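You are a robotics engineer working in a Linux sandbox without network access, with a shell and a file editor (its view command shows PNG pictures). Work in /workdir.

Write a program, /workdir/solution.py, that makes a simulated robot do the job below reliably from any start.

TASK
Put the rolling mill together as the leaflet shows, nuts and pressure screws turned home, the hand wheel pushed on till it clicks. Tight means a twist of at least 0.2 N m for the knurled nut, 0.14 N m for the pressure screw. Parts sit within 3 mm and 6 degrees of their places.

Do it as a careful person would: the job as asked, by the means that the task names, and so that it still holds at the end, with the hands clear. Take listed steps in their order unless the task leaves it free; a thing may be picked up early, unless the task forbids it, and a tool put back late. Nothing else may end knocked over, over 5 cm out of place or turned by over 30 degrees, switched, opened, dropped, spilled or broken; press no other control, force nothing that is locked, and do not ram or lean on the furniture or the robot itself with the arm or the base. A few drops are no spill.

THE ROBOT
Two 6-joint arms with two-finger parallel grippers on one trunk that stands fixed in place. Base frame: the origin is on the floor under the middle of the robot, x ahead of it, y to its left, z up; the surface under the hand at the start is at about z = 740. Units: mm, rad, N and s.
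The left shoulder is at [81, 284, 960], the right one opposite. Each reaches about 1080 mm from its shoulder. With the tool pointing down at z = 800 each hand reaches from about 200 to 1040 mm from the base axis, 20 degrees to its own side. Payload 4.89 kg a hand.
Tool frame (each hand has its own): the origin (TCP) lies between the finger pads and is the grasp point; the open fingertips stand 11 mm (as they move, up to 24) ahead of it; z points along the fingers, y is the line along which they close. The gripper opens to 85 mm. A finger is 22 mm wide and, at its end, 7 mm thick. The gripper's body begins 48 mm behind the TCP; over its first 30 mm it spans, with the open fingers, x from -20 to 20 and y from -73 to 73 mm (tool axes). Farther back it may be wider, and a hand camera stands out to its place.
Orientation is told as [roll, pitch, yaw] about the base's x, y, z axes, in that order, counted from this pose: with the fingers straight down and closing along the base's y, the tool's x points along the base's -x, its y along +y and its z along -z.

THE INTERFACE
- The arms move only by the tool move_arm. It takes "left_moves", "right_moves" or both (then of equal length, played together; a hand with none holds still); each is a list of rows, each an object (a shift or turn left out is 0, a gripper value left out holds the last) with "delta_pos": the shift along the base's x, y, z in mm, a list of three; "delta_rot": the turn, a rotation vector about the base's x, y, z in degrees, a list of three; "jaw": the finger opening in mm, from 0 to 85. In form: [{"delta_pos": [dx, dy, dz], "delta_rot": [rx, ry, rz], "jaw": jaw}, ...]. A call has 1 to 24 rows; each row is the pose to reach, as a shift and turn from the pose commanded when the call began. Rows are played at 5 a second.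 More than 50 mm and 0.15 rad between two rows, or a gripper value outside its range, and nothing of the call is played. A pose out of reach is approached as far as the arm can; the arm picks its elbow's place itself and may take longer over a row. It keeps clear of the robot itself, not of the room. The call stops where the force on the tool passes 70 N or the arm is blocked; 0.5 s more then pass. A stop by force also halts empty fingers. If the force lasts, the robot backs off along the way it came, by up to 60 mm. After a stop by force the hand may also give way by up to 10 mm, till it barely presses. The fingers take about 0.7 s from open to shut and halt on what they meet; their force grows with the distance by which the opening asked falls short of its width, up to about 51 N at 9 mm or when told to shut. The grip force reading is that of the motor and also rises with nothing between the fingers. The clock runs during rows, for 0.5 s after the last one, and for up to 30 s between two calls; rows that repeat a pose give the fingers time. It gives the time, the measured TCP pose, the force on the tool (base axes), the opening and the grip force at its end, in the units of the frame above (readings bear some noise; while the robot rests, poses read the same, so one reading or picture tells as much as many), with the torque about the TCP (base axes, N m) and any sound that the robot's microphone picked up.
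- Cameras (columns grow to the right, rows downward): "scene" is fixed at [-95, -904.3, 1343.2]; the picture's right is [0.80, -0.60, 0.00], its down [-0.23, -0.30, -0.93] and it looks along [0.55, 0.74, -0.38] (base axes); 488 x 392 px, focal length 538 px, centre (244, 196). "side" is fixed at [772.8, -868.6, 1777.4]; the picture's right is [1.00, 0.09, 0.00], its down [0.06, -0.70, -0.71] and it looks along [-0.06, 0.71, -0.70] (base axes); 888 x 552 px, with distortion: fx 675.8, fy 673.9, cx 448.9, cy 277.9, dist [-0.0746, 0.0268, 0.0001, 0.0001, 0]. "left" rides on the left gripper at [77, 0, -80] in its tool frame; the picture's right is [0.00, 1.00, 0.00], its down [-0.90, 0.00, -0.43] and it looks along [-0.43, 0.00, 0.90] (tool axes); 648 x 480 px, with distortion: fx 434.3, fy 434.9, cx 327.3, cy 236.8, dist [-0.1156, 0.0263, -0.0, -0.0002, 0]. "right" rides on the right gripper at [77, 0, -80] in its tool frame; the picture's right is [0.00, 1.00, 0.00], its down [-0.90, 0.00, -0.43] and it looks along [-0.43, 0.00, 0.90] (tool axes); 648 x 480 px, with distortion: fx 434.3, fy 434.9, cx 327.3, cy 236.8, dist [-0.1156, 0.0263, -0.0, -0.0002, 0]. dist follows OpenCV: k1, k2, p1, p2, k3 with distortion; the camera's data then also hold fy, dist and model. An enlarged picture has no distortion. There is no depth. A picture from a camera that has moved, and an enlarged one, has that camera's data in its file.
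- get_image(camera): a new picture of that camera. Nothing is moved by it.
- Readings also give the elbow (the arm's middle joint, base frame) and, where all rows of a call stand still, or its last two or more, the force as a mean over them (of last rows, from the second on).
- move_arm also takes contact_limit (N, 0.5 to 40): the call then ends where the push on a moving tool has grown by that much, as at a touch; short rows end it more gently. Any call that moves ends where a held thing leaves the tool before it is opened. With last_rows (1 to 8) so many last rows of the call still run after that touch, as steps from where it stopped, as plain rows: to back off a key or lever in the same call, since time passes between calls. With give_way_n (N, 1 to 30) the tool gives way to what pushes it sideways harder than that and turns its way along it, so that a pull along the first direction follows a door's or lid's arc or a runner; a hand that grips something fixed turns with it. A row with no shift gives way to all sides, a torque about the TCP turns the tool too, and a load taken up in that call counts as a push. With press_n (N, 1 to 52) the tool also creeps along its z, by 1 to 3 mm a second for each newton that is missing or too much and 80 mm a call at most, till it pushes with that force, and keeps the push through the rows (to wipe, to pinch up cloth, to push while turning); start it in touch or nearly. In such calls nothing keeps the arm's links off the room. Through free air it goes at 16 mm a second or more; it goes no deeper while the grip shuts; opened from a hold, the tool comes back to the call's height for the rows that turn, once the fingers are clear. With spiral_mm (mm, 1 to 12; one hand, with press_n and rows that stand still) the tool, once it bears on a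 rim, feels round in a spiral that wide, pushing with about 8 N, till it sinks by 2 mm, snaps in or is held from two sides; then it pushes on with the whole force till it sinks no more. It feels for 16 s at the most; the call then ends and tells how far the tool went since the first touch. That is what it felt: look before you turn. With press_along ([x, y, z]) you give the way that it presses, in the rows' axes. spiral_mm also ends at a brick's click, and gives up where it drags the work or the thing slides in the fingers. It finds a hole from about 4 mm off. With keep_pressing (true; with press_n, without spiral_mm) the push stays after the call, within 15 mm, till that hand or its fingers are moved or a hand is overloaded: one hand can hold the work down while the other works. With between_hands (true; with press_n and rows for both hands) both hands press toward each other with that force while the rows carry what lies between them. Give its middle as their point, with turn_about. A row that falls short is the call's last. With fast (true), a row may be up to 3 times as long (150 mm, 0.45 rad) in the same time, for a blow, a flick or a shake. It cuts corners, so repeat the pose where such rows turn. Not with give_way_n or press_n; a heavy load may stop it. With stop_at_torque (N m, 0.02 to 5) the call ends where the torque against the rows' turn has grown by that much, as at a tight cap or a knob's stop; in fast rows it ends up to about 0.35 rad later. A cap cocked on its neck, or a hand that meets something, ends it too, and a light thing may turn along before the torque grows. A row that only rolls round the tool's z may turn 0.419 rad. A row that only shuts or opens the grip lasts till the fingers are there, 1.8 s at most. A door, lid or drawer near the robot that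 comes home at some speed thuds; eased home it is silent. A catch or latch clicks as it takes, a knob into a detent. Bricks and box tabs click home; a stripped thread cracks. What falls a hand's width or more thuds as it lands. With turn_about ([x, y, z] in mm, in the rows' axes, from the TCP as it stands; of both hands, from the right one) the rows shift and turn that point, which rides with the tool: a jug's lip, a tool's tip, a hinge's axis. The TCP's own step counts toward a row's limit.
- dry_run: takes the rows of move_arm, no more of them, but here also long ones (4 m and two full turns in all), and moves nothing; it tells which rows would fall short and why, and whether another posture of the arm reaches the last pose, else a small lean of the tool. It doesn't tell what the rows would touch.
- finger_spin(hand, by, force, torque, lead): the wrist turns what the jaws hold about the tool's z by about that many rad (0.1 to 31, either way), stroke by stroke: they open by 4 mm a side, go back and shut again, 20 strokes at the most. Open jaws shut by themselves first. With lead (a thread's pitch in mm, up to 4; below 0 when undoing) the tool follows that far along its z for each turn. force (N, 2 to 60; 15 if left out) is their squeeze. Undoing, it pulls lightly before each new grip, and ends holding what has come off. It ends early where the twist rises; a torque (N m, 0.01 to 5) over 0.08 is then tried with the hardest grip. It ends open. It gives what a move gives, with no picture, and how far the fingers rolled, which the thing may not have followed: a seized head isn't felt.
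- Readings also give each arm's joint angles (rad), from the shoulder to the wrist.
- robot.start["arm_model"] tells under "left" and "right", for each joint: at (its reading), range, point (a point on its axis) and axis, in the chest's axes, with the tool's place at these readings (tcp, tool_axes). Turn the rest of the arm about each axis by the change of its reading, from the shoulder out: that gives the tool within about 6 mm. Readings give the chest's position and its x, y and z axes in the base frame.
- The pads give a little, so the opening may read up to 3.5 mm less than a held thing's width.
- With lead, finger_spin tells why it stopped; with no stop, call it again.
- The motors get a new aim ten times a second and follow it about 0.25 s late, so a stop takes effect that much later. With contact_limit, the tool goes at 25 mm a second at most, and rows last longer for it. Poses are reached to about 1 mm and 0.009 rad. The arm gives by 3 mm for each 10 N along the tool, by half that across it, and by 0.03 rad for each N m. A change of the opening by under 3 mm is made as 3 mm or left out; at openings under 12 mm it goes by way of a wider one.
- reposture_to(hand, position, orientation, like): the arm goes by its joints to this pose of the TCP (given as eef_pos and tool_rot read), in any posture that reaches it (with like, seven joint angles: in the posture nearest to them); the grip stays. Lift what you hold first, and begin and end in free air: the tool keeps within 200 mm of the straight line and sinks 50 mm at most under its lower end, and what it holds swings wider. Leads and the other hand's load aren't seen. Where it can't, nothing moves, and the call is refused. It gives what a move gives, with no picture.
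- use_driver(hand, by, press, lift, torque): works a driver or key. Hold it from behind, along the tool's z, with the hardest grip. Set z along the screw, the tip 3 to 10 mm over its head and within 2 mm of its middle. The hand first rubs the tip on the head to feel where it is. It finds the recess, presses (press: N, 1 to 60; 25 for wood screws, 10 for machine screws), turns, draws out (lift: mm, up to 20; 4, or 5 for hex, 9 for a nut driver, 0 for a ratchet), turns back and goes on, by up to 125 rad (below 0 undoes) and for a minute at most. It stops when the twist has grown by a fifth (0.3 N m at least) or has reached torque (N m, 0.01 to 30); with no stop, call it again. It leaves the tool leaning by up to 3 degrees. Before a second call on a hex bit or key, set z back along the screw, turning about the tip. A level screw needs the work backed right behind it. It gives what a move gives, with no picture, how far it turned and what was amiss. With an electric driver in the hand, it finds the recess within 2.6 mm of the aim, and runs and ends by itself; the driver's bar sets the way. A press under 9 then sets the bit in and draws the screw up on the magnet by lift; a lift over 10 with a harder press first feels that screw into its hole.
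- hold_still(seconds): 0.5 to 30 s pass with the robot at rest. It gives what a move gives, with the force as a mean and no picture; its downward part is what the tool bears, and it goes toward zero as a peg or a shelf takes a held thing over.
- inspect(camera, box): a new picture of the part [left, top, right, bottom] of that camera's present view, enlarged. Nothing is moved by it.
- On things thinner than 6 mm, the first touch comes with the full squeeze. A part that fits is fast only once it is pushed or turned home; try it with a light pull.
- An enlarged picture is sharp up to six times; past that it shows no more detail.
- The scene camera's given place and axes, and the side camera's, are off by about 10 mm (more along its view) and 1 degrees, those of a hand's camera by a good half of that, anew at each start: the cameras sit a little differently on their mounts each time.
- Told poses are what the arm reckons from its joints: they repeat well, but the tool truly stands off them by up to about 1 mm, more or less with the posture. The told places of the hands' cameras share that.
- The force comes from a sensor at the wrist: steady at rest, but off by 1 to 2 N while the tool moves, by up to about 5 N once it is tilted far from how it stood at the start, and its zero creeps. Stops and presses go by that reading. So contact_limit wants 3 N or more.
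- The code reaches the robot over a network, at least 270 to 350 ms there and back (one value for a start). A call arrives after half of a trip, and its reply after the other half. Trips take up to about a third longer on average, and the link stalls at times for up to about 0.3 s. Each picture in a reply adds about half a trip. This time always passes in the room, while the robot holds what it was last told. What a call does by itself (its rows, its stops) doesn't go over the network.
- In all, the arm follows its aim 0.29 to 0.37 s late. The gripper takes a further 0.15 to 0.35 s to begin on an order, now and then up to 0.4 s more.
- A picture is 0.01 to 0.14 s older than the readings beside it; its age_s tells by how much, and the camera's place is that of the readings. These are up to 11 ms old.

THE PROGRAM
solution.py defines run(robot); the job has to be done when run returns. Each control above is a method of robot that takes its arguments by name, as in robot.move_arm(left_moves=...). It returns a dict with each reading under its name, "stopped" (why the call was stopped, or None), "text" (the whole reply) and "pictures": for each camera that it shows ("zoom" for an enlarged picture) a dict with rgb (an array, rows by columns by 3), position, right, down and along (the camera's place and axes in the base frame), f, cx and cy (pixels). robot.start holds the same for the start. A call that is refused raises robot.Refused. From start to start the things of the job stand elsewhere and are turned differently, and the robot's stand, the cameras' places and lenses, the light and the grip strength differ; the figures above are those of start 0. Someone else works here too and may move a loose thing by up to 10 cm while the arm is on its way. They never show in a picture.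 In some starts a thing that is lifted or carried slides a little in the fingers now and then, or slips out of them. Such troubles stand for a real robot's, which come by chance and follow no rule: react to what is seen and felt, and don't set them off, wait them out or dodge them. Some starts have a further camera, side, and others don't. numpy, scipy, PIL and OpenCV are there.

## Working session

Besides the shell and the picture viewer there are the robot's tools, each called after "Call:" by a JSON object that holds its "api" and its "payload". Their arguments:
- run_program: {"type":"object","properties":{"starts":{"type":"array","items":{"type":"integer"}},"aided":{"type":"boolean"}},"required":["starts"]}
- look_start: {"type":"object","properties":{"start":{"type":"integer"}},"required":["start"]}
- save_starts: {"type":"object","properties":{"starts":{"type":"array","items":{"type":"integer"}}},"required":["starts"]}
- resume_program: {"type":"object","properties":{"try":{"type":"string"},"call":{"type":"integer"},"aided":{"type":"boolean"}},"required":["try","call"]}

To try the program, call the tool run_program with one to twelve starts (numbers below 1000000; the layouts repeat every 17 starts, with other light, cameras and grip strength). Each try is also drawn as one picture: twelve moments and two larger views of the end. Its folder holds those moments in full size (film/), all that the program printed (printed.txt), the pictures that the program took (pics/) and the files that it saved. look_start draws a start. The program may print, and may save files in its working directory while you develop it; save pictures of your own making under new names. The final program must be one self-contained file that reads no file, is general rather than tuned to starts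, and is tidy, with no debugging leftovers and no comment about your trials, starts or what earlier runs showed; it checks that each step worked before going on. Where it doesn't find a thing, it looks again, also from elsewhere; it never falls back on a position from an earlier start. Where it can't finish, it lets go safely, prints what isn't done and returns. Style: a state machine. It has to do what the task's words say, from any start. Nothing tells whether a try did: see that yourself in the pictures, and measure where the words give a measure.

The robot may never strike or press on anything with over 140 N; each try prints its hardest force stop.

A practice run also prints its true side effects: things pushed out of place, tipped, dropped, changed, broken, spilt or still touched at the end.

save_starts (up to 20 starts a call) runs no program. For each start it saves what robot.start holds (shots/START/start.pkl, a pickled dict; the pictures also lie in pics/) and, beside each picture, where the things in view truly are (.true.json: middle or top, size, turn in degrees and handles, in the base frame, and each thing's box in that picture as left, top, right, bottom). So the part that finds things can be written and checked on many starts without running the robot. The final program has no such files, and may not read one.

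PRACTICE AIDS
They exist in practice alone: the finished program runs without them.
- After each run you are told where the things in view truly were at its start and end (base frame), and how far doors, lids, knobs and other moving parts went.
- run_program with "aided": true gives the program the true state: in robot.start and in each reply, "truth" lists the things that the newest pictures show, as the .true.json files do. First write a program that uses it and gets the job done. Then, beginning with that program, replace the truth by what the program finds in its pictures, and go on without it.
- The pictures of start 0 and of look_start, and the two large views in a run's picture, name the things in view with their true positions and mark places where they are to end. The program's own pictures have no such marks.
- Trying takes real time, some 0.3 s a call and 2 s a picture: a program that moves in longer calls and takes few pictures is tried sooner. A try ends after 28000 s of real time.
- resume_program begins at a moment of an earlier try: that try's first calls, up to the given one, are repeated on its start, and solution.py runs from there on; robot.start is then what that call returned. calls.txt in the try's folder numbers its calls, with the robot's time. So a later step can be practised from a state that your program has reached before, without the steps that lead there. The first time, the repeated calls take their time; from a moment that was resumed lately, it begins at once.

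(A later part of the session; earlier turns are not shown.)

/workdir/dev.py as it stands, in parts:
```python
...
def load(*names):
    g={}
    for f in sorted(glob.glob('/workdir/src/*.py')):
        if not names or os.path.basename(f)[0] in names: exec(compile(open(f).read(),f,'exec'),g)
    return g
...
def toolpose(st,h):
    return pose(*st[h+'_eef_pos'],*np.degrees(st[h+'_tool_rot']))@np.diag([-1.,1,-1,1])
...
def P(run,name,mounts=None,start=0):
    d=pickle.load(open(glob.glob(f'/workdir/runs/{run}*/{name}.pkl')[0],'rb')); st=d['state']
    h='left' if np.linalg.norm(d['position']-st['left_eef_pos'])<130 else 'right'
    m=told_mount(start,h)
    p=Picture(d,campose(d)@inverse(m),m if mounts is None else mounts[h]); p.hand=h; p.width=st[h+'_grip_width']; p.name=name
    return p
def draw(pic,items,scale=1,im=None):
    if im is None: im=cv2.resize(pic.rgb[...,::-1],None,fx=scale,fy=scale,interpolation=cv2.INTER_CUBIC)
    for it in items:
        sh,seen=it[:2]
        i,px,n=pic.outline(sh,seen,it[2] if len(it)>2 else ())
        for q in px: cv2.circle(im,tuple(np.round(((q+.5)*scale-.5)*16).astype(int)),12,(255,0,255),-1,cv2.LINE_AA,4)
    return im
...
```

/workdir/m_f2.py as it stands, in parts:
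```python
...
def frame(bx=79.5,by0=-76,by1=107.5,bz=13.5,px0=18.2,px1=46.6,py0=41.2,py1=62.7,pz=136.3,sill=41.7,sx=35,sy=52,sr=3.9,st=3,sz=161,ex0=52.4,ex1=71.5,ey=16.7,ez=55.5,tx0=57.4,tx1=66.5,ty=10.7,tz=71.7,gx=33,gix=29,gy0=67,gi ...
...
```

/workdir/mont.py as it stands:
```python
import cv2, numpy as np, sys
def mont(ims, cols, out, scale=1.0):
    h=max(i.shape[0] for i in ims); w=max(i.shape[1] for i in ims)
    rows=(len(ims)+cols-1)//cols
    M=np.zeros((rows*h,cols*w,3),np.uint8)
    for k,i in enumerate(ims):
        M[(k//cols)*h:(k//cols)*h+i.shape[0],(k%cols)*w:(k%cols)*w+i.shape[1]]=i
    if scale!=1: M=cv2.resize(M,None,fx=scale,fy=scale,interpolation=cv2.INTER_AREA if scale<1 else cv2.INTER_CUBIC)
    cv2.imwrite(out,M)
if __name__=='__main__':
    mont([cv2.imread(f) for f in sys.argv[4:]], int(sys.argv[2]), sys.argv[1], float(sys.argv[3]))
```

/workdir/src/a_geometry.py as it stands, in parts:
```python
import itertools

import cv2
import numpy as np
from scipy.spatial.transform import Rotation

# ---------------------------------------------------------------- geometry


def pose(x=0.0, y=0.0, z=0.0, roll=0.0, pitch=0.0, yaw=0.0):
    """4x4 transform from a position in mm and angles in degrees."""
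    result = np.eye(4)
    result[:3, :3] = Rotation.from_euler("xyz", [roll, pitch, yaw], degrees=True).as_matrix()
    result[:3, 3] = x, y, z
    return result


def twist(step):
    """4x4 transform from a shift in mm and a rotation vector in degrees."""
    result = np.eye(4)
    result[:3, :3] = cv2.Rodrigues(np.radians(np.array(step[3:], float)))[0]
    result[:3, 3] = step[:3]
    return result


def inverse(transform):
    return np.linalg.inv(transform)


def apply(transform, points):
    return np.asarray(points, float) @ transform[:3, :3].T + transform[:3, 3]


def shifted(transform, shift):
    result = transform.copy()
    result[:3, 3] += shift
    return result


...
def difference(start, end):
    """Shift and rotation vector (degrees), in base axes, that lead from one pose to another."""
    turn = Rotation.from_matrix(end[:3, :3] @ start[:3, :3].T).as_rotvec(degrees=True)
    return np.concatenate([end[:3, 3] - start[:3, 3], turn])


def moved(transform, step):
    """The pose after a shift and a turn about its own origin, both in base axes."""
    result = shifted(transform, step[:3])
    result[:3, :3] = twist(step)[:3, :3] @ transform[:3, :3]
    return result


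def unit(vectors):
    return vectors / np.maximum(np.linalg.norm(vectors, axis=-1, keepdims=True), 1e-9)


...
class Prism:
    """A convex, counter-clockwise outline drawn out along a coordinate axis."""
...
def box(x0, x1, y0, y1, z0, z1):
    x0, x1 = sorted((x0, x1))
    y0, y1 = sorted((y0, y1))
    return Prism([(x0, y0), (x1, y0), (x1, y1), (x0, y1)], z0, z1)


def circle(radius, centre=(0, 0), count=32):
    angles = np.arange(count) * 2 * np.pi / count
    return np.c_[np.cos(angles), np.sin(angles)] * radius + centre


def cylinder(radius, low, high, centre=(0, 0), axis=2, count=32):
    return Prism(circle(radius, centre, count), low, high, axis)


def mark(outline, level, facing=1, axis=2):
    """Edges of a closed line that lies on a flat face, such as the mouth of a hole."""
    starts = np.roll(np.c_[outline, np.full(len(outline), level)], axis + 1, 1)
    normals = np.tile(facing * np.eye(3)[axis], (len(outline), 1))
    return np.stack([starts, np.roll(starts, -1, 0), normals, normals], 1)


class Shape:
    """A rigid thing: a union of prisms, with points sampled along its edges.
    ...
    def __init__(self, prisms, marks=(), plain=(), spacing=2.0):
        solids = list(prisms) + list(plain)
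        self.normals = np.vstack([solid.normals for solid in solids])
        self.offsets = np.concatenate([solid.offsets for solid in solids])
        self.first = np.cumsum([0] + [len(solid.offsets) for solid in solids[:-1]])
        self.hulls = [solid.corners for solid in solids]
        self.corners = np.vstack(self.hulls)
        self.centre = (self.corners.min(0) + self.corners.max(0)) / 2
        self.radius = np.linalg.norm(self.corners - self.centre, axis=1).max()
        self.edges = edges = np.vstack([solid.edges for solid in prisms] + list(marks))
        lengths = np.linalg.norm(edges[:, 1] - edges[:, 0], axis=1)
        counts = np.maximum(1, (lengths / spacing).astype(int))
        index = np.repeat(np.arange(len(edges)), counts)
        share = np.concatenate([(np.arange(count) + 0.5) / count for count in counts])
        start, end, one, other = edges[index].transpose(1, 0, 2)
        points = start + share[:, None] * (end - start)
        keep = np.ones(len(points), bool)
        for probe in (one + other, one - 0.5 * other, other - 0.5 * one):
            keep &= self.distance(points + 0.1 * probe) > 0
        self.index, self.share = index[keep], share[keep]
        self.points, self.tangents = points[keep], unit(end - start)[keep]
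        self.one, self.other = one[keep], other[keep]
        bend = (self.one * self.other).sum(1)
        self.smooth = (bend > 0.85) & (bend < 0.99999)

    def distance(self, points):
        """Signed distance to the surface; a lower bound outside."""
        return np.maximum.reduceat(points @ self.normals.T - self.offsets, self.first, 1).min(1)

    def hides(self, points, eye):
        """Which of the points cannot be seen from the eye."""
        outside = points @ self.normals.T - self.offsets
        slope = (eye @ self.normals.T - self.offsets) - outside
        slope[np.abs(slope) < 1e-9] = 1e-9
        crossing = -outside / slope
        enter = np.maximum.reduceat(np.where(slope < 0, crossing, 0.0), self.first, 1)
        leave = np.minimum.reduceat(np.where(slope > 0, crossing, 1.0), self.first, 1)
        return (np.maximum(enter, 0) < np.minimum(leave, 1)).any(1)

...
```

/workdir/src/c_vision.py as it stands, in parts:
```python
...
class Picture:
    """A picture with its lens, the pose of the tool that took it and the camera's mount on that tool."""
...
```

View /workdir/view/a.png

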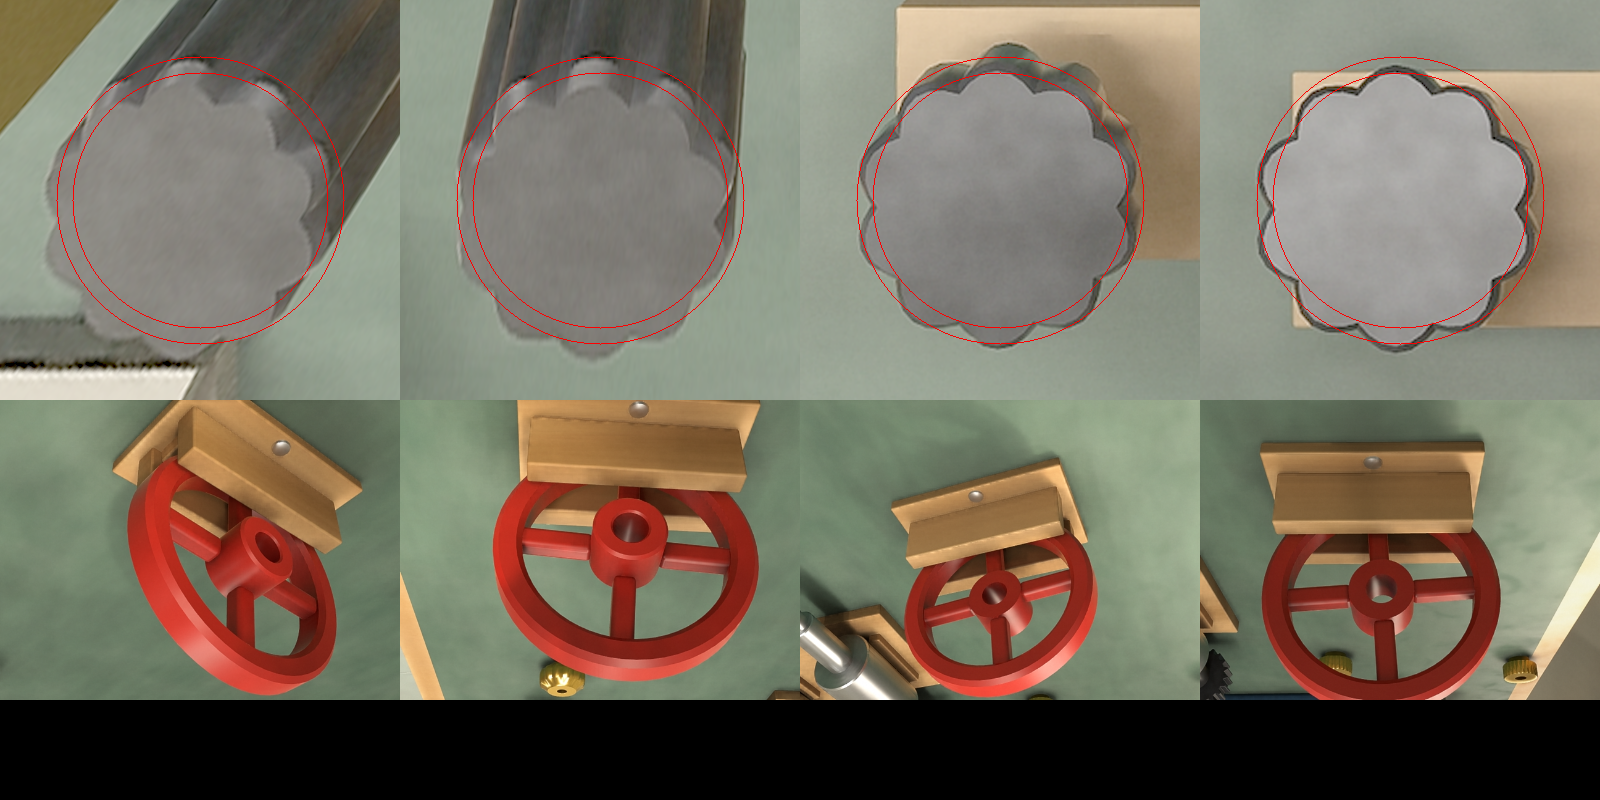

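```bash
cd /workdir && python3 - <<'E'
s=open('src/a_geometry.py').read()
s=s.replace('''import itertools

import cv2
import numpy as np
from scipy.spatial.transform import Rotation
''','''import functools
import itertools
from collections import namedtuple
from dataclasses import dataclass, field

import cv2
import numpy as np
from scipy.spatial import ConvexHull
from scipy.spatial.transform import Rotation
''')
s=s.replace('''def mark(outline''','''def bar(start, end, radius, half_width):
    """A link with round ends between two pivots in the y-z plane."""
    ends = np.vstack([circle(radius, start, 8), circle(radius, end, 8)])
    return Prism(ends[ConvexHull(ends).vertices], -half_width, half_width, 0)


def mark(outline''')
s=s.replace('''        self.centre = (self.corners.min(0) + self.corners.max(0)) / 2
''','''        self.low, self.high = self.corners.min(0), self.corners.max(0)
        self.centre = (self.low + self.high) / 2
''')
s=s.replace('''        self.index, self.share = index[keep], share[keep]
''','''        self.index, self.share = index[keep], share[keep]
''')
s=s.replace('''    def hides(self''','''    def nearest(self, points, radii=0.0):
        """The least distance to any of the points, or to balls round them; FAR at most."""
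        radii = np.broadcast_to(radii, len(points))
        rough = np.maximum(self.low - points, points - self.high).max(1)
        near = rough - radii < FAR
        if not near.any():
            return FAR
        return min(FAR, (np.maximum(self.distance(points[near]), rough[near]) - radii[near]).min())

    def gap(self, place, other, other_place):
        """The distance between this shape and another one, each at its place; FAR at most."""
        into = inverse(other_place) @ place
        if np.linalg.norm(apply(into, self.centre) - other.centre) > self.radius + other.radius + FAR:
            return FAR
        return min(other.nearest(apply(into, self.probes)), self.nearest(apply(inverse(into), other.corners)))

    def hides(self''')
s=s.replace('''        self.smooth = (bend > 0.85) & (bend < 0.99999)
''','''        self.smooth = (bend > 0.85) & (bend < 0.99999)
        probes = np.vstack([self.corners, self.points])
        self.probes = probes[np.unique(np.round(probes / 3), axis=0, return_index=True)[1]]
''')
s=s.replace('''# ---------------------------------------------------------------- geometry

''','''# ---------------------------------------------------------------- geometry

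X, Y, Z = np.eye(3)
FAR = 30.0

''')
open('src/a_geometry.py','w').write(s)
E
cat > src/b_parts.py <<'E'


# ---------------------------------------------------------------- the gripper


def fingertip(opening):
    """How far the fingertips stand ahead of the TCP."""
    return np.sqrt(57.15 ** 2 - (opening / 2 - 5.5) ** 2) - 32.5


def pad_shape():
    """The pad of the finger on +y, with its inner face at y = 0 and its tip at z = 0."""
    arc = [(5 * np.cos(angle) - 5, 5 * np.sin(angle) + 6) for angle in np.linspace(0, np.pi / 2, 7)]
    outline = [(-37.5, -11)] + [(z, -x) for z, x in arc[::-1]] + arc + [(-37.5, 11)]
    return Shape([Prism(outline, 0, 6.55, 1)], [np.array([[(11, 1.55, -37.5), (11, 1.55, -5), X, X]])],
                 [box(-7.5, 7.5, 6.55, 12.5, -47.5, -7)], 0.7)


@functools.cache
def hand_shape(opening, pads=True):
    """The gripper with its camera, in the tool's frame."""
    inner, tip = opening / 2, fingertip(opening)
    swing = np.radians(29) - np.arcsin((inner - 5.5) / 57.15)
    solids = [box(-17, 17, -42, 42, -84, -63), box(-37.5, 37.5, -30, 30, -138, -80), box(-22, 22, -43, 43, -138, -80),
              box(-53, -30, -18, 18, -115, -78), box(60, 98, -15, 15, -112, -76), box(35, 62, -7, 7, -112, -88)]
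    for side in (1, -1):
        knuckle = (side * (30.6 + 32 * np.cos(swing)), 32 * np.sin(swing) - 83.5)
        pivot, heel = (side * (inner + 7.7), tip - 44.5), (side * (inner + 25.7), tip - 51)
        solids += [bar((side * 13.2, -77.5), pivot, 6, 19.5), bar((side * 30.6, -83.5), knuckle, 8, 13.6),
                   bar(knuckle, heel, 6, 13.6), bar(pivot, heel, 6, 9),
                   box(-7.5, 7.5, side * (inner + 6), side * (inner + 13), tip - 45, tip - 7)]
        if pads:
            solids.append(box(-11, 11, side * inner, side * (inner + 7), tip - 37.5, tip))
    return Shape(solids, spacing=3)


PAD = pad_shape()

# ---------------------------------------------------------------- the parts


@dataclass(eq=False)
class Grip:
    """A pose of the tool in a part's frame. Only a `firm` grip will do to fit the part."""
    tool: np.ndarray
    width: float
    cost: float
    firm: bool


def pinches(point, across, width, toward, tilts, depths=(4,), cost=0.0, firm=True):
    """Grips that close along `across`, with the fingertips `depths` beyond a point and tilted about that line."""
    grips = []
    for tilt, depth, flip in itertools.product(tilts, depths, (1, -1)):
        tool = np.eye(4)
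        tool[:3, 1], tool[:3, 2] = flip * across, twist(np.r_[0, 0, 0, tilt * across])[:3, :3] @ toward
        tool[:3, 0] = np.cross(tool[:3, 1], tool[:3, 2])
        tool[:3, 3] = point + tool[:3, 2] * (depth - fingertip(width))
        grips.append(Grip(tool, width, cost + min(abs(tilt), 60) / 10 + 0.4 * (depths[0] - depth), firm))
    return grips


def turns(axis, step):
    return [twist(np.r_[0, 0, 0, angle * axis]) for angle in range(0, 360, step)]


@dataclass(eq=False)
class Kind:
    """What a sort of thing looks like, how it can lie and be held, and which turns leave it the same.

    downs: the directions in its own frame that can point down when it lies on the table.
    spin: the axis about which it looks the same at any angle.
    contents: for a holder, the parts that come in it, and where.
    """
    name: str
    shape: Shape
    colours: tuple
    downs: list = field(default_factory=lambda: [-Z])
    twins: list = field(default_factory=lambda: turns(Z, 180))
    spin: np.ndarray = None
    grips: list = ()
    contents: list = ()

    def __post_init__(self):
        self.grips = sorted(self.grips, key=lambda grip: grip.cost)
        self.rests = []
        for down in self.downs:
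            rest = np.eye(4)
            rest[:3, :3] = Rotation.align_vectors([-Z], [down])[0].as_matrix()
            middle = apply(rest, self.shape.centre)
            self.rests.append(shifted(rest, (-middle[0], -middle[1], -apply(rest, self.shape.corners)[:, 2].min())))


SLIGHT = (0, 5, -5, 10, -10, 15, -15, 20, -20, 30, -30, 40, -40)
AROUND = range(-165, 181, 15)
FLIPS = [pose(), pose(yaw=180), pose(roll=180), pose(pitch=180)]


def flips(height):
    return [pose(z=height / 2) @ flip @ pose(z=-height / 2) for flip in FLIPS]


def frame_shape():
    solids = [box(-79, 79, -75.8, 107.7, 0, 12.6), box(-29, 29, 68.4, 72.4, 12.6, 23.5),
              box(-29, 29, 99.3, 103.3, 12.6, 23.5)]
    bolts = []
    for a in (1, -1):
        solids += [box(-18.25, 18.25, a * 41.35, a * 62.65, 12.6, 41.7), box(a * 29, a * 33, 68.4, 103.3, 12.6, 23.5),
                   box(a * 52.7, a * 70.9, -16.9, 16.9, 12.6, 55.3), box(a * 57.5, a * 66.5, -10.7, 10.7, 55.3, 71.6)]
        for b in (1, -1):
            stud = (a * 35, b * 52)
            solids += [box(a * 18.25, a * 46.65, b * 41.35, b * 62.65, 12.6, 136.7),
                       cylinder(4, 136.7, 160.3, stud, count=12), cylinder(3, 160.3, 161.3, stud, count=12)]
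            bolts.append(cylinder(9, 12.6, 20.2, (a * 67, b * 62), count=8))
    return Shape(solids, plain=bolts)


def bearing(name, height, groove_above, groove_below, pinch_height):
    xs = -9.45 * np.cos(np.linspace(0, np.pi, 9))
    groove = np.sqrt(np.maximum(9.45 ** 2 - xs ** 2, 0))
    top, bottom = height - groove_above * groove, groove_below * groove
    solids = [Prism([(bottom[i], xs[i]), (top[i], xs[i]), (top[i + 1], xs[i + 1]), (bottom[i + 1], xs[i + 1])],
                    -15, 15, 1) for i in range(8)]
    for a in (1, -1):
        solids += [box(a * 9.45, a * 17.5, -11.55, 11.55, 0, height),
                   box(a * 9.45, a * 22.5, 11.55, 15, 0, height), box(a * 9.45, a * 22.5, -15, -11.55, 0, height)]
    middle = np.array([0, 0, height / 2])
    grips = pinches(pinch_height * Z, Y, 30, -Z, SLIGHT, (5, 3))
    grips += pinches(middle, Y, 30, -Z, AROUND, (6, 2), 3, False)
    for side in (1, -1):
        grips += pinches(middle + 9 * side * Y, X, 45, -side * Y, range(-75, 76, 15), (8, 3), 5, False)
    same_ends = groove_above == groove_below
    return Kind(name, Shape(solids, spacing=1.2), ("bronze",), [-Z, Y, X] + [Z] * (not same_ends),
                flips(height) if same_ends else turns(Z, 180), grips=grips)


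def roller(name, shaft_end, tip_end):
    sections = [(20, -36, 36), (9, shaft_end, 77), (21.3, 77, 91)] + [(6, tip_end, shaft_end)] * (tip_end < shaft_end)
    shape = Shape([cylinder(*section, axis=1) for section in sections], spacing=1.5)
    grips = pinches(4 * Y, X, 40, -Z, (0, 8, -8, 16, -16, 24, -24), (8,))
    return Kind(name, shape, ("steel", "black"), twins=turns(Y, 10), spin=Y, grips=grips)


def plate():
    holes = [mark(circle(radius, (x, 0), 16), level, facing) for x, radius in ((-35, 4.75), (0, 5.5), (35, 4.75))
             for level, facing in ((12, 1), (0, -1))]
    grips = pinches(7 * Z, Y, 24, -Z, SLIGHT, (4.5, 3, 1, -1))
    grips += pinches(6 * Z, Z, 12, -Y, (0, 20, -20), (6,), 4, False)
    return Kind("bridge plate", Shape([box(-48, 48, -12, 12, 0, 12)], holes, spacing=1.2), ("blue",), [-Z, Y],
                flips(12), grips=grips)


def nut():
    shape = Shape([cylinder(12.4, 4.5, 14), cylinder(11.7, 14, 14.8), cylinder(8.1, 0, 4.5)],
                  [mark(circle(4.35), 14.8), mark(circle(4.35), 0, -1)], spacing=1)
    grips = pinches(9 * Z, Y, 24.8, -Z, (0,), (5.5,))
    grips += pinches(9 * Z, Y, 24.8, -Z, [*SLIGHT, *AROUND], (5, 2.5, 0), 2, False)
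    return Kind("knurled nut", shape, ("brass",), [-Z, Z, X], turns(Z, 15), Z, grips)


def screw():
    lobes = [cylinder(5.5, 41.4, 51.2, centre, count=12) for centre in circle(12.3, count=10)]
    shape = Shape([cylinder(5, 0, 41.4, count=16), cylinder(13, 41.4, 51.2, count=10), *lobes], spacing=1.2)
    grips = pinches(46.5 * Z, Y, 34, -Z, (0,), (7,))
    grips += pinches(46.5 * Z, Y, 34, -Z, AROUND, (5, 2), 2, False)
    return Kind("pressure screw", shape, ("black",), [Z, (1, 0, -0.31)], turns(Z, 36), grips=grips)


def feed_table():
    shape = Shape([box(-24, 24, -25.3, 25.3, 22.5, 25.3), box(-24, 24, 25.3, 28, 22.5, 32.3),
                   box(-24, 24, -28, -25.3, 22.5, 32.3), box(-12, 12, -17, 17, 0, 22.5)], spacing=1.2)
    grips = [grip for x in (0, 9, -9, 15, -15) for grip in pinches((x, 0, 27), Y, 56, -Z, SLIGHT, (9,), abs(x) / 9)]
    grips += pinches(25 * Z, Y, 56, -Z, AROUND, (6,), 4, False) + pinches(24 * Z, X, 48, -Z, AROUND, (8,), 5, False)
    return Kind("feed table", shape, ("steel",), [-Z, Z, (0, 1, -0.49), (1, 0, -0.53)], grips=grips)


def guard():
    shape = Shape([box(-27.8, 27.8, 9.9, 12.4, 0, 118), box(-25.3, 25.3, -12.4, 9.9, 115.5, 118),
                   box(-27.8, -25.3, -12.4, 9.9, 0, 118), box(25.3, 27.8, -12.4, 9.9, 0, 118)], spacing=1.5)
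    grips = pinches((0, 2, 102), X, 55.6, -Z, (*SLIGHT, 50, -50, 60, -60), (8,))
    grips += pinches((0, 0, 102), Y, 24.8, -Z, AROUND, (8,), 6, False)
    grips += pinches((0, 0, 75), X, 55.6, -Z, AROUND, (6,), 4, False)
    return Kind("gear guard", shape, ("yellow",), [-Z, Y, -Y, X, -X, Z], [pose()], grips=grips)


def wheel():
    outer, bevel, inner = (circle(radius, count=36) for radius in (47, 45, 39))
    solids = [cylinder(13, -5, 14, axis=1)]
    for i, j in zip(range(-1, 35), range(36)):
        solids += [Prism([inner[i], bevel[i], bevel[j], inner[j]], -7, 7, 1),
                   Prism([bevel[i], outer[i], outer[j], bevel[j]], -5, 5, 1)]
    bore = [mark(circle(6.25), 14, 1, 1), mark(circle(6.25), -5, -1, 1)]
    grips = pinches(43 * Z, Y, 14, -Z, (0,), (14, 6))
    return Kind("hand wheel", Shape(solids, bore, spacing=1.5), ("red",), [-Y, Y], turns(Y, 10), Y, grips)


FRAME = Kind("frame", frame_shape(), ("blue",), twins=[pose()])
SADDLE = bearing("saddle bearing", 20, True, False, 10)
DOUBLE = bearing("double bearing", 40.5, True, True, 28)
ARCH = bearing("arch bearing", 32, False, True, 26)
LONG_ROLLER = roller("long roller", -82, -99)
SHORT_ROLLER = roller("short roller", -70, -70)
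PLATE, NUT, SCREW, FEED_TABLE, GUARD, WHEEL = plate(), nut(), screw(), feed_table(), guard(), wheel()
PARTS = [SADDLE, DOUBLE, ARCH, LONG_ROLLER, SHORT_ROLLER, PLATE, NUT, SCREW, FEED_TABLE, GUARD, WHEEL]

RIBS = [box(x + a * 19, x + a * 23, -30, 30, 7, 12) for x in (43, -43) for a in (1, -1)]
HOLDERS = [
    Kind("roller cradle", Shape([box(-74.5, 74.5, -49.7, 49.7, 0, 7), *RIBS]), ("wood",), twins=[pose()],
         contents=[(LONG_ROLLER, pose(-43, 0, 27)), (SHORT_ROLLER, pose(43, 0, 27))]),
    Kind("wheel stand", Shape([box(-45, 45, -30, 30, 0, 5), box(-40, 40, 8, 18, 5, 29), box(-40, 40, -18, -8, 5, 29)]),
         ("wood",), twins=[pose()], contents=[(WHEEL, pose(z=52.2))]),
    Kind("screw block", Shape([box(-18, 18, -55, 55, 0, 20)]), ("wood",),
         contents=[(SCREW, pose(y=36)), (SCREW, pose(y=-36))]),
]

# What stands round the bench, in the frame's coordinates: table top, two walls, window sill and leaflet.
TABLE = Shape([box(-250, 445, -1500, 550, -60, 0)], spacing=100)
ROOM = Shape([box(-1200, 600, 548, 700, -60, 1200), box(443, 600, -1500, 700, -60, 1200),
              box(-1200, -360, 490, 560, 250, 1200), Prism([(0, 230), (0, 445), (268, 445), (268, 378)], -285, 150, 1)],
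             spacing=100)
# The robot's own stand, in the base frame.
STAND = Shape([box(-200, 180, -600, 600, 0, 800)], spacing=100)

# ---------------------------------------------------------------- the leaflet

Thread = namedtuple("Thread", "lead torque")


@dataclass(eq=False)
class Step:
    """One part and its seat in the frame's coordinates.

    way: the direction in which it goes in; entry: how far before the seat it can first touch the mill;
    rim: how far before the seat it has to find its guide; slack: how far it may slide home by itself.
    """
    kind: Kind
    seat: np.ndarray
    entry: float
    rim: float
    slack: float = 0.0
    thread: Thread = None
    way: np.ndarray = field(default_factory=lambda: -Z)


def leaflet():
    sides = (52, -52)
    return [
        *(Step(SADDLE, pose(0, y, 42), 120, 95, 14) for y in sides),
        Step(LONG_ROLLER, pose(z=61.6), 120, 20),
        *(Step(DOUBLE, pose(0, y, 62), 100, 75, 2) for y in sides),
        Step(SHORT_ROLLER, pose(z=102), 80, 20),
        *(Step(ARCH, pose(0, y, 102.5), 59, 35, 3) for y in sides),
        *(Step(PLATE, pose(0, y, 137), 25, 25) for y in sides),
        *(Step(NUT, pose(x, y, 149), 13, 13, 11, Thread(1.25, 0.3)) for x in (35, -35) for y in sides),
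        *(Step(SCREW, pose(0, y, 134.5), 30, 15, 13, Thread(1.5, 0.21)) for y in sides),
        *(Step(FEED_TABLE, pose(x, 0, 56), 110, 16) for x in (62, -62)),
        Step(GUARD, pose(0, 85.8, 14), 175, 10),
        Step(WHEEL, pose(0, -96, 61.6), 18, 18, way=Y),
    ]
E
cat > t2.py <<'E'
import time; t=time.time()
from dev import *
print(time.time()-t)
for k in PARTS+HOLDERS+[FRAME]: print(k.name,len(k.grips),len(k.shape.points),len(k.shape.probes),len(k.shape.corners),len(k.shape.offsets),[np.round(r[2,3],1) for r in k.rests])
t=time.time(); h=hand_shape(30); print(time.time()-t,len(h.probes),len(h.offsets))
M=pickle.load(open('mounts2.pkl','rb'))
o=[]
for n in ('grip_a','grip_b','grip_c'):
    p=P('005',n,M); st=pickle.load(open(f'runs/005_start0/{n}.pkl','rb'))['state']; oh='left' if p.hand=='right' else 'right'
    o.append(draw(p,[(hand_shape(round(st[oh+'_grip_width'])),inverse(p.camera)@toolpose(st,oh))]))
for n in ('hover1','pre','in1'):
    p=P('008',n,M); o.append(draw(p,[(hand_shape(round(p.width)),inverse(p.mount))]))
mont(o,3,'view/a.png',1)
E
export OMP_NUM_THREADS=1 OPENBLAS_NUM_THREADS=1; python3 t2.py
```

```text
0.47066402435302734
saddle bearing 236 554 238 112 84 [np.float64(0.0), np.float64(15.0), np.float64(22.5), np.float64(20.0)]
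double bearing 236 856 356 112 84 [np.float64(0.0), np.float64(15.0), np.float64(22.5)]
arch bearing 236 634 270 112 84 [np.float64(0.0), np.float64(15.0), np.float64(22.5), np.float64(32.0)]
long roller 14 4352 1632 256 136 [np.float64(21.3)]
short roller 14 3712 1456 192 102 [np.float64(21.3)]
bridge plate 110 536 236 8 6 [np.float64(0.0), np.float64(12.0)]
knurled nut 224 736 216 192 102 [np.float64(0.0), np.float64(14.8), np.float64(12.4)]
pressure screw 98 1064 500 292 170 [np.float64(51.2), np.float64(4.8)]
feed table 226 648 224 32 24 [np.float64(0.0), np.float64(32.3), np.float64(15.3), np.float64(10.7)]
gear guard 130 729 365 32 24 [np.float64(0.0), np.float64(12.4), np.float64(12.4), np.float64(27.8), np.float64(27.8), np.float64(118.0)]
hand wheel 4 1520 720 640 466 [np.float64(7.0), np.float64(14.0)]
roller cradle 0 792 540 40 30 [np.float64(0.0)]
wheel stand 0 584 384 24 18 [np.float64(0.0)]
screw block 0 332 216 8 6 [np.float64(0.0)]
frame 0 3104 2064 376 242 [np.float64(0.0)]
0.010979890823364258 1487 156
```

View /workdir/view/a.png

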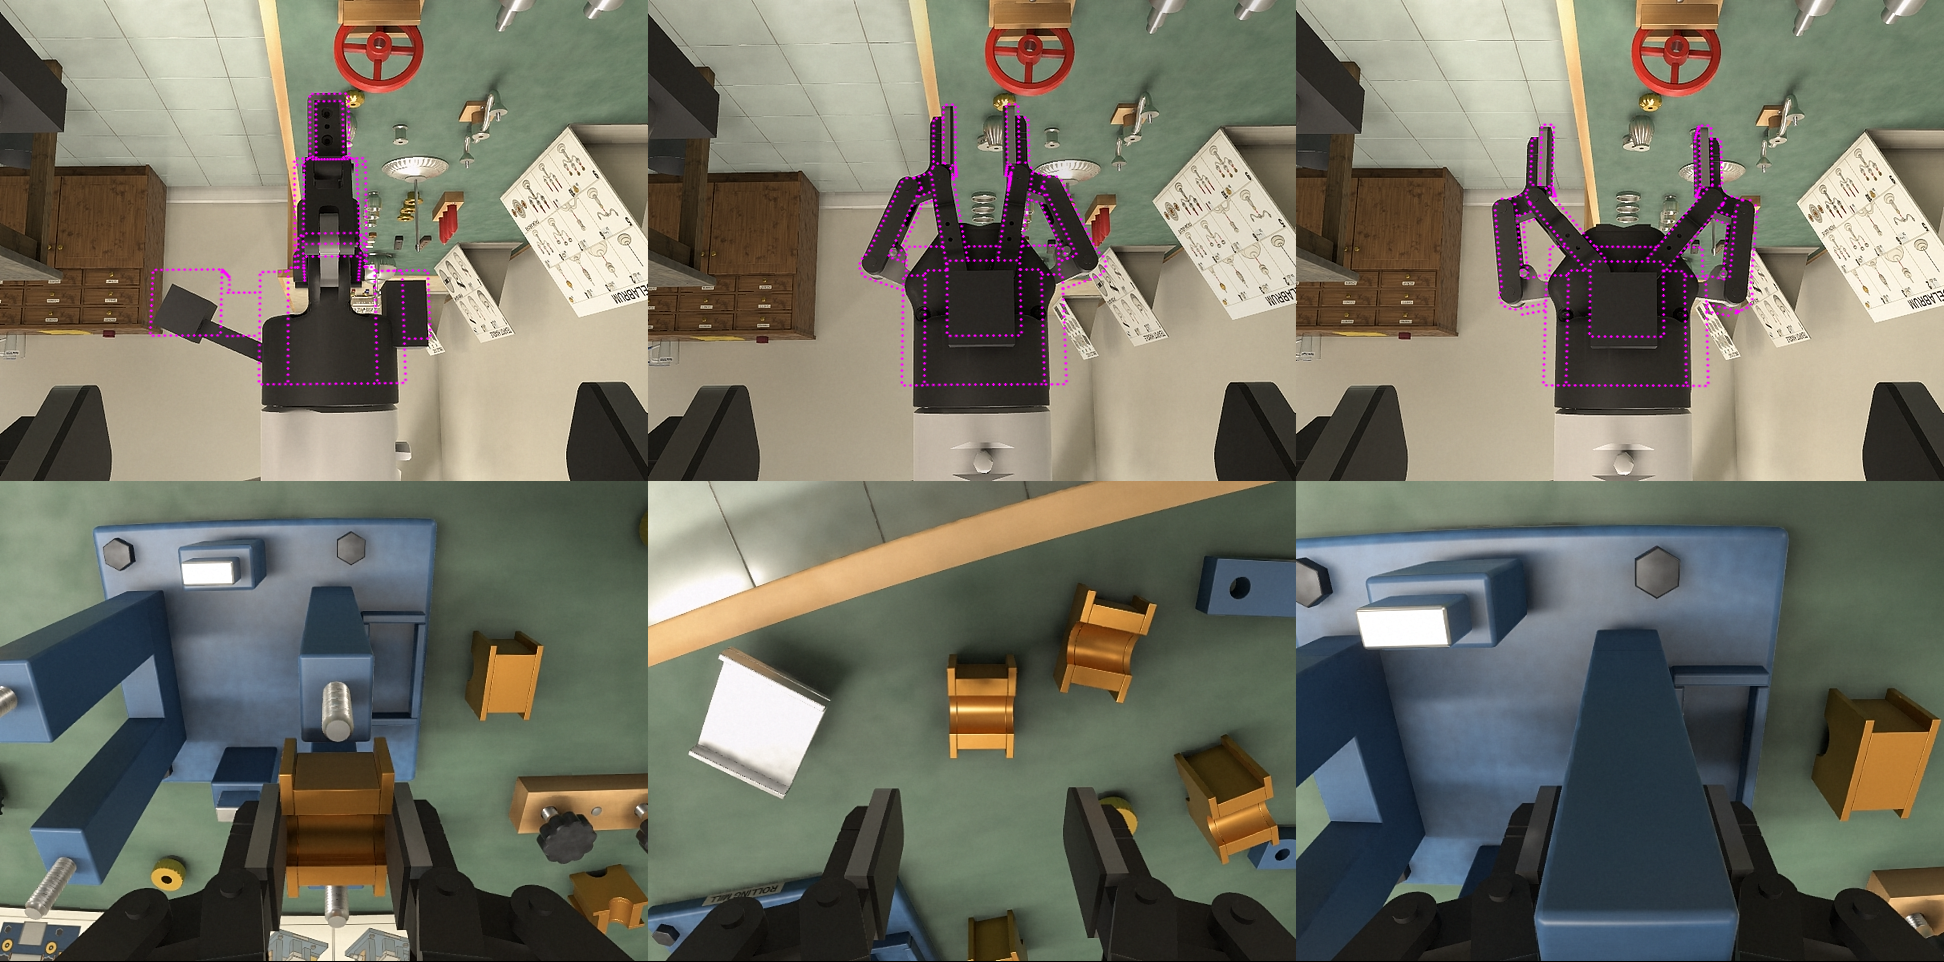

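```bash
cd /workdir && python3 - <<'E'
s=open('src/b_parts.py').read()
a=s.index('@functools.cache'); b=s.index('PAD = pad_shape()')
s=s[:a]+'''@functools.cache
def hand_shape(opening, camera=True):
    """The gripper in the tool's frame."""
    inner, tip = opening / 2, fingertip(opening)
    swing = np.radians(29) - np.arcsin((inner - 5.5) / 57.15)
    solids = [box(-15, 15, -24, 24, -70, -50), box(-15, 15, -42, 42, -100, -66), cylinder(39, -150, -94, count=12),
              box(-53, -28, -18, 18, -118, -80)]
    if camera:
        solids += [box(60, 99, -15, 15, -118, -80), box(35, 62, -7, 7, -128, -98)]
    for side in (1, -1):
        knuckle = (side * (30.6 + 32 * np.cos(swing)), 32 * np.sin(swing) - 83.5)
        pivot, heel = (side * (inner + 7.7), tip - 44.5), (side * (inner + 25.7), tip - 51)
        solids += [bar((side * 13.2, -77.5), pivot, 6, 19.5), bar((side * 30.6, -83.5), knuckle, 8, 13.6),
                   bar(knuckle, heel, 6, 13.6), bar(pivot, heel, 6, 9),
                   box(-7.5, 7.5, side * (inner + 6), side * (inner + 13), tip - 45, tip - 7),
                   box(-11, 11, side * inner, side * (inner + 7), tip - 37.5, tip)]
    return Shape(solids, spacing=3)


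'''+s[b:]
open('src/b_parts.py','w').write(s)
E
cat > src/d_arm.py <<'E'


# ---------------------------------------------------------------- the arms


class Trouble(Exception):
    """A step did not go as it should."""


def rigid(position, x_axis, y_axis, z_axis):
    left, _, right = np.linalg.svd(np.c_[x_axis, y_axis, z_axis])
    result = np.eye(4)
    result[:3, :3], result[:3, 3] = left @ right, position
    return result


def camera_pose(data):
    return rigid(data["position"], data["right"], data["down"], data["along"])


def cross(a, b):
    return np.array([a[1] * b[2] - a[2] * b[1], a[2] * b[0] - a[0] * b[2], a[0] * b[1] - a[1] * b[0]])


class Arm:
    """Kinematics of one arm, in the posture with the elbow up."""

    UPPER, FORE, ASIDE, WRIST, TOOL = 425.0, 392.0, 134.0, 100.0, 242.0
    STRETCH = 812.0

    def __init__(self, side, start):
        model = start["arm_model"][side]
        self.side, self.sign = side, 1 if side == "left" else -1
        self.base = np.add(start["chest position"], model["point"][0])
        self.limits = np.delete(np.array(model["range"], float), 2, 0) + (0.06, -0.06)
        self.limits[4] = 0.5, np.pi - 0.5

    def joints(self, tool):
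        """The joint angles for a pose of the tool, or None where it is out of reach."""
        forward = tool[:3, 2]
        wrist = tool[:3, 3] - self.TOOL * forward - self.base
        radius = np.hypot(wrist[0], wrist[1])
        if radius < 1.3 * self.ASIDE:
            return None
        swing = np.arctan2(wrist[1], wrist[0]) + self.sign * np.arcsin(self.ASIDE / radius)
        out, left = np.array([np.cos(swing), np.sin(swing), 0]), np.array([-np.sin(swing), np.cos(swing), 0])
        link = unit(cross(forward, left))
        far, high = (wrist - self.WRIST * link) @ out, wrist[2] - self.WRIST * link[2]
        span = np.hypot(far, high)
        if not 120 < span < self.STRETCH:
            return None
        elbow = np.arccos((span ** 2 - self.UPPER ** 2 - self.FORE ** 2) / (2 * self.UPPER * self.FORE))
        lift = np.arctan2(far, high) - np.arctan2(self.FORE * np.sin(elbow), self.UPPER + self.FORE * np.cos(elbow))
        angles = np.array([-self.sign * swing, lift, elbow, lift + elbow + np.arctan2(link[2], link @ out),
                           np.arccos(np.clip(-self.sign * forward @ left, -1, 1)),
                           -self.sign * np.arctan2(-tool[:3, 0] @ cross(forward, link), -tool[:3, 0] @ link)])
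        return angles if ((angles > self.limits[:, 0]) & (angles < self.limits[:, 1])).all() else None

    def chain(self, angles):
        """The tool's pose for joint angles, and the links as rods (start, end, radius)."""
        swing, lift, elbow, nod, lean, roll = angles * (-self.sign, 1, 1, 1, 1, -self.sign)
        out, left = np.array([np.cos(swing), np.sin(swing), 0]), np.array([-np.sin(swing), np.cos(swing), 0])
        inward = -self.sign * left
        middle = self.base + self.UPPER * (np.sin(lift) * out + np.cos(lift) * Z)
        end = middle + self.FORE * (np.sin(lift + elbow) * out + np.cos(lift + elbow) * Z)
        link = np.cos(nod - lift - elbow) * out + np.sin(nod - lift - elbow) * Z
        corner = end + self.ASIDE * inward
        wrist = corner + self.WRIST * link
        forward = np.cos(lean) * inward + np.sin(lean) * cross(left, link)
        x_axis = -np.cos(roll) * link - np.sin(roll) * cross(forward, link)
        tool = np.eye(4)
        tool[:3] = np.array([x_axis, cross(forward, x_axis), forward, wrist + self.TOOL * forward]).T
        return tool, [(self.base - 160 * Z, self.base, 75), (self.base + 138 * inward, middle + 138 * inward, 55),
                      (middle + 20 * inward, middle + 150 * inward, 56), (middle + 7 * inward, end + 7 * inward, 42),
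                      (end - 16 * inward, corner, 42), (corner - 20 * link, wrist, 42),
                      (wrist - 20 * forward, wrist + 85 * forward, 42)]

    def balls(self, angles):
        """Centres and radii of balls that fill the links."""
        rods = self.chain(angles)[1]
        shares = np.linspace(0, 1, 8)[:, None]
        centres = np.vstack([start + shares * (end - start) for start, end, _ in rods])
        return centres, np.repeat([radius for *_, radius in rods], len(shares)).astype(float)


class Hand(Arm):
    """One arm with its gripper and camera. `aim` is the pose last commanded, `tool` the one last read."""

    def __init__(self, robot, side):
        super().__init__(side, robot.start)
        self.robot = robot
        self.read(robot.start)
        self.aim = self.tool
        self.told_mount = inverse(self.tool) @ camera_pose(robot.start["pictures"][side])
        self.mount = self.told_mount

    def read(self, reply):
        def reading(name):
            return reply[f"{self.side}_{name}"]

        self.tool = pose(*reading("eef_pos"), *np.degrees(reading("tool_rot"))) @ pose(pitch=180)
        self.angles = np.delete(np.array(reading("joint angles"), float), 2)
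        self.opening, self.squeeze = reading("grip_width"), reading("gripper_force")
        self.force = np.array(reading("ft_force"), float)
        return reply

    def follow(self, poses, jaw=None, **options):
        """Move through the poses. Returns why the move was stopped, or None."""
        for first in range(0, len(poses), 24):
            steps = [difference(self.aim, target) for target in poses[first:first + 24]]
            rows = [{"delta_pos": step[:3].tolist(), "delta_rot": step[3:].tolist()} for step in steps]
            if jaw is not None:
                rows[0]["jaw"] = float(np.clip(jaw, 0, 85))
            self.reply = self.read(self.robot.move_arm(**{f"{self.side}_moves": rows}, **options))
            if self.reply["stopped"] or "press_n" in options:
                self.aim = self.tool
                return self.reply["stopped"]
            self.aim = moved(self.aim, steps[-1])
        error = difference(self.aim, self.tool)
        self.aim = moved(self.aim, error - 0.75 * np.clip(error, -PLAY, PLAY))
        return None

    def glide(self, target, stride=25.0, **options):
        """Move in a straight line."""
        step = difference(self.aim, target)
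        count = int(max(np.linalg.norm(step[:3]) / stride, np.linalg.norm(step[3:]) / 6)) + 1
        return self.follow([moved(self.aim, step * (k + 1) / count) for k in range(count)], **options)

    def set_jaw(self, opening):
        self.follow([self.aim], jaw=opening)

    def picture(self, data):
        tool = camera_pose(data) @ inverse(self.told_mount)
        return Picture(data, tool, self.mount, [(hand_shape(round(max(self.opening, 0)), False), tool)])

    def look(self):
        return self.picture(self.robot.get_image(camera=self.side)["pictures"][self.side])


# How far the tool may rest from its aim, in mm and degrees.
PLAY = np.array([0.8, 0.8, 0.8, 0.4, 0.4, 0.4])
E
cat > src/e_bench.py <<'E'


# ---------------------------------------------------------------- the bench and the ways across it


@dataclass(eq=False)
class Thing:
    kind: Kind
    place: np.ndarray
    loose: bool = True
    score: float = 1.0

    @property
    def centre(self):
        return apply(self.place, self.kind.shape.centre)


Load = namedtuple("Load", "shape place")


class Bench:
    """What is known to stand on and round the bench, and how much room that leaves the arms."""

    TRAVEL_HEIGHT = 140.0

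    def __init__(self, frame_place, hands):
        self.frame = Thing(FRAME, frame_place, loose=False)
        self.things = [self.frame]
        self.hands = hands
        self.random = np.random.default_rng(0)

    @property
    def level(self):
        return self.frame.place[2, 3]

    def solids(self, but=()):
        return [(thing.kind.shape, thing.place) for thing in self.things if thing not in but]

    def room_round(self, shape, place, but=()):
        """The gap between a shape and everything but the table top."""
        others = [*self.solids(but), (ROOM, self.frame.place), (STAND, np.eye(4))]
        return min(shape.gap(place, *other) for other in others)

    def height(self, shape, place):
        return apply(place, shape.corners)[:, 2].min() - self.level

    def arm_room(self, hand, angles):
        centres, radii = hand.balls(angles)
        room = min(shape.nearest(apply(inverse(place), centres), radii)
                   for shape, place in [*self.solids(), (ROOM, self.frame.place), (TABLE, self.frame.place)])
        return min(room, STAND.nearest(centres[24:], radii[24:]))

    def room_from_other_arm(self, hand, angles):
        ends = []
        for arm in self.hands:
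            tool = arm.chain(angles if arm is hand else arm.angles)[0]
            centres, radii = arm.balls(angles if arm is hand else arm.angles)
            ends.append((np.vstack([centres, apply(tool, [(0, 0, -90), (0, 0, 0)])]), np.r_[radii, 100, 100]))
        (one, one_radii), (other, other_radii) = ends
        return (np.linalg.norm(one[:, None] - other, axis=2) - one_radii[:, None] - other_radii).min()

    def room(self, hand, angles, opening, load=None):
        """The least gap round an arm, its gripper and what that holds."""
        tool = hand.chain(angles)[0]
        bodies = [(hand_shape(round(opening)), tool)] + ([(load.shape, tool @ load.place)] if load else [])
        return min(self.arm_room(hand, angles), self.room_from_other_arm(hand, angles),
                   *(min(self.room_round(*body), self.height(*body)) for body in bodies))

    def aloft(self, hand, tool, height, load):
        """Joint angles that lift the tool till it and its load are at a height, drawn in as far as that needs."""
        lowest = min(self.height(hand_shape(30), tool), self.height(load.shape, tool @ load.place) if load else np.inf)
        inward = unit((hand.base - tool[:3, 3]) * (1, 1, 0))
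        for pull in range(0, 200, 10):
            angles = hand.joints(shifted(tool, max(height - lowest, 0) * Z + pull * inward))
            if angles is not None:
                return angles
        return None

    def route(self, hand, target, opening, load=None):
        """Poses that lead the tool to a target, clear of everything, or None."""
        start, end = hand.angles, hand.joints(target)
        if end is None:
            return None
        ends = [(tool[:3, 3], self.room(hand, angles, opening, load))
                for tool, angles in ((hand.tool, start), (target, end))]

        def clear(stops):
            for angles in self.sweep(hand, stops, 2.0)[:-1]:
                tool = hand.chain(angles)[0]
                need = min(18, *(0.7 * room - 1 + 0.1 * np.linalg.norm(tool[:3, 3] - point) for point, room in ends))
                if self.room(hand, angles, opening, load) < need:
                    return False
            return True

        for stops in self.detours(hand, target, start, end, load):
            if all(angles is not None for angles in stops) and clear(stops):
                return [hand.chain(angles)[0] for angles in self.sweep(hand, stops, 1.0 if load else 1.25)]
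        return None

    def detours(self, hand, target, start, end, load):
        """Lists of postures to pass through, the plainest first."""
        if np.linalg.norm(difference(hand.tool, target)[:2]) < 50:
            yield [start, end]
        for height in self.TRAVEL_HEIGHT + np.array([0, 50, 90, 140]):
            yield [start, self.aloft(hand, hand.tool, height, load), self.aloft(hand, target, height, load), end]
        for attempt in range(120):
            height = self.TRAVEL_HEIGHT + self.random.uniform(0, 150)
            up, down = self.aloft(hand, hand.tool, height, load), self.aloft(hand, target, height, load)
            if up is None or down is None:
                continue
            spread = np.array([0.3, 0.2, 0.2, 0.3, 0.3, 0.0]) * (0.5 + attempt / 60)
            turn = self.random.normal(size=6) * spread
            vias = [np.clip(up + (down - up) * share + turn, *hand.limits.T) for share in (0.3, 0.7)]
            vias[0][5], vias[1][5] = up[5], down[5]
            if all(hand.chain(via)[0][2, 3] > self.level + self.TRAVEL_HEIGHT + 25 for via in vias):
                yield [start, up, *vias, down, end]

    @staticmethod
    def sweep(hand, stops, pace):
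        """Postures along straight lines in joint space, so far apart that one row of a move reaches the next."""
        postures = []
        for start, end in zip(stops, stops[1:]):
            shares = np.linspace(0, 1, 9)
            tools = [hand.chain(start + share * (end - start))[0] for share in shares]
            steps = np.array([difference(*pair) for pair in zip(tools, tools[1:])])
            lengths = np.maximum(np.linalg.norm(steps[:, :3], axis=1) / 34, np.linalg.norm(steps[:, 3:], axis=1) / 5.8)
            lengths = np.r_[0, np.cumsum(lengths)] / pace
            if lengths[-1] > 0.01:
                marks = np.linspace(0, lengths[-1], int(lengths[-1]) + 2)[1:]
                postures += [start + share * (end - start) for share in np.interp(marks, lengths, shares)]
        return postures or [stops[-1]]

    def viewpoints(self, hand, point, distance, elevations, headings, but=()):
        """Poses of the tool from which its camera has a point in the middle of its picture."""
        blockers = [*self.solids(but), (ROOM, self.frame.place)]
        for elevation, bearing_angle in itertools.product(elevations, headings):
            camera = pose(*point, yaw=bearing_angle) @ pose(pitch=90 + elevation) @ pose(z=-distance, yaw=90)
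            tool = camera @ inverse(hand.told_mount)
            angles = hand.joints(tool)
            if angles is None or self.height(hand_shape(85), tool) < 45:
                continue
            if min(self.arm_room(hand, angles), self.room_round(hand_shape(85), tool)) < 18:
                continue
            if not any(shape.hides(apply(inverse(place), [point]), apply(inverse(place), camera[:3, 3]))[0]
                       for shape, place in blockers):
                yield tool
E
cat > t3.py <<'E'
from dev import *
import time
class R: pass
r=R(); r.start=pickle.load(open('shots/0/start.pkl','rb'))
H=[Hand(r,s) for s in ('left','right')]
for h in H:
    print(h.angles,h.joints(h.tool),difference(h.chain(h.angles)[0],h.tool))
    for k in range(5):
        q=h.angles+np.random.randn(6)*.3; T=h.chain(q)[0]; j=h.joints(T); print(None if j is None else np.abs(j-q).max(),end=' ')
b=Bench(pose(700,50,740),H)
t=time.time(); print(b.room(H[0],H[0].angles,85),b.room_from_other_arm(H[0],H[0].angles),time.time()-t)
for T in b.viewpoints(H[0],np.array([700,400,740]),300,[64.5],[0,30]): print(T)
t=time.time(); p=b.route(H[0],T,85); print(len(p),time.time()-t)
E
export OMP_NUM_THREADS=1 OPENBLAS_NUM_THREADS=1; python3 t3.py
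```

```text
[-0.16 -0.3   1.96  1.67  1.57 -0.16] [-0.16 -0.3   1.96  1.67  1.57 -0.16] [-0.13 -0.2  -0.52 -0.01 -0.    0.  ]
2.220446049250313e-16 8.881784197001252e-16 3.3306690738754696e-16 6.661338147750939e-16 2.220446049250313e-16 [0.32 0.16 1.53 1.7  1.57 0.32] [0.32 0.16 1.54 1.7  1.57 0.32] [-0.03 -0.51 -0.74  0.02  0.02 -0.11]
4.440892098500626e-16 4.440892098500626e-16 6.661338147750939e-16 4.440892098500626e-16 6.661338147750939e-16 20.824208695988887 274.67051350358463 0.017247438430786133
[[ -1.    -0.    -0.   648.82]
 [ -0.     1.    -0.   399.83]
 [  0.    -0.    -1.   930.75]
 [  0.     0.     0.     1.  ]]
[[ -0.87  -0.5    0.   655.76]
 [ -0.5    0.87  -0.   374.26]
 [  0.    -0.    -1.   930.75]
 [  0.     0.     0.     1.  ]]
14 0.07995200157165527
```

```bash
cd /workdir && python3 mont.py view/b.png 7 0.42 $(for s in $(seq 0 16); do echo shots/$s/pics/000_left.png shots/$s/pics/000_right.png; done)
```

```text
(no output)
```

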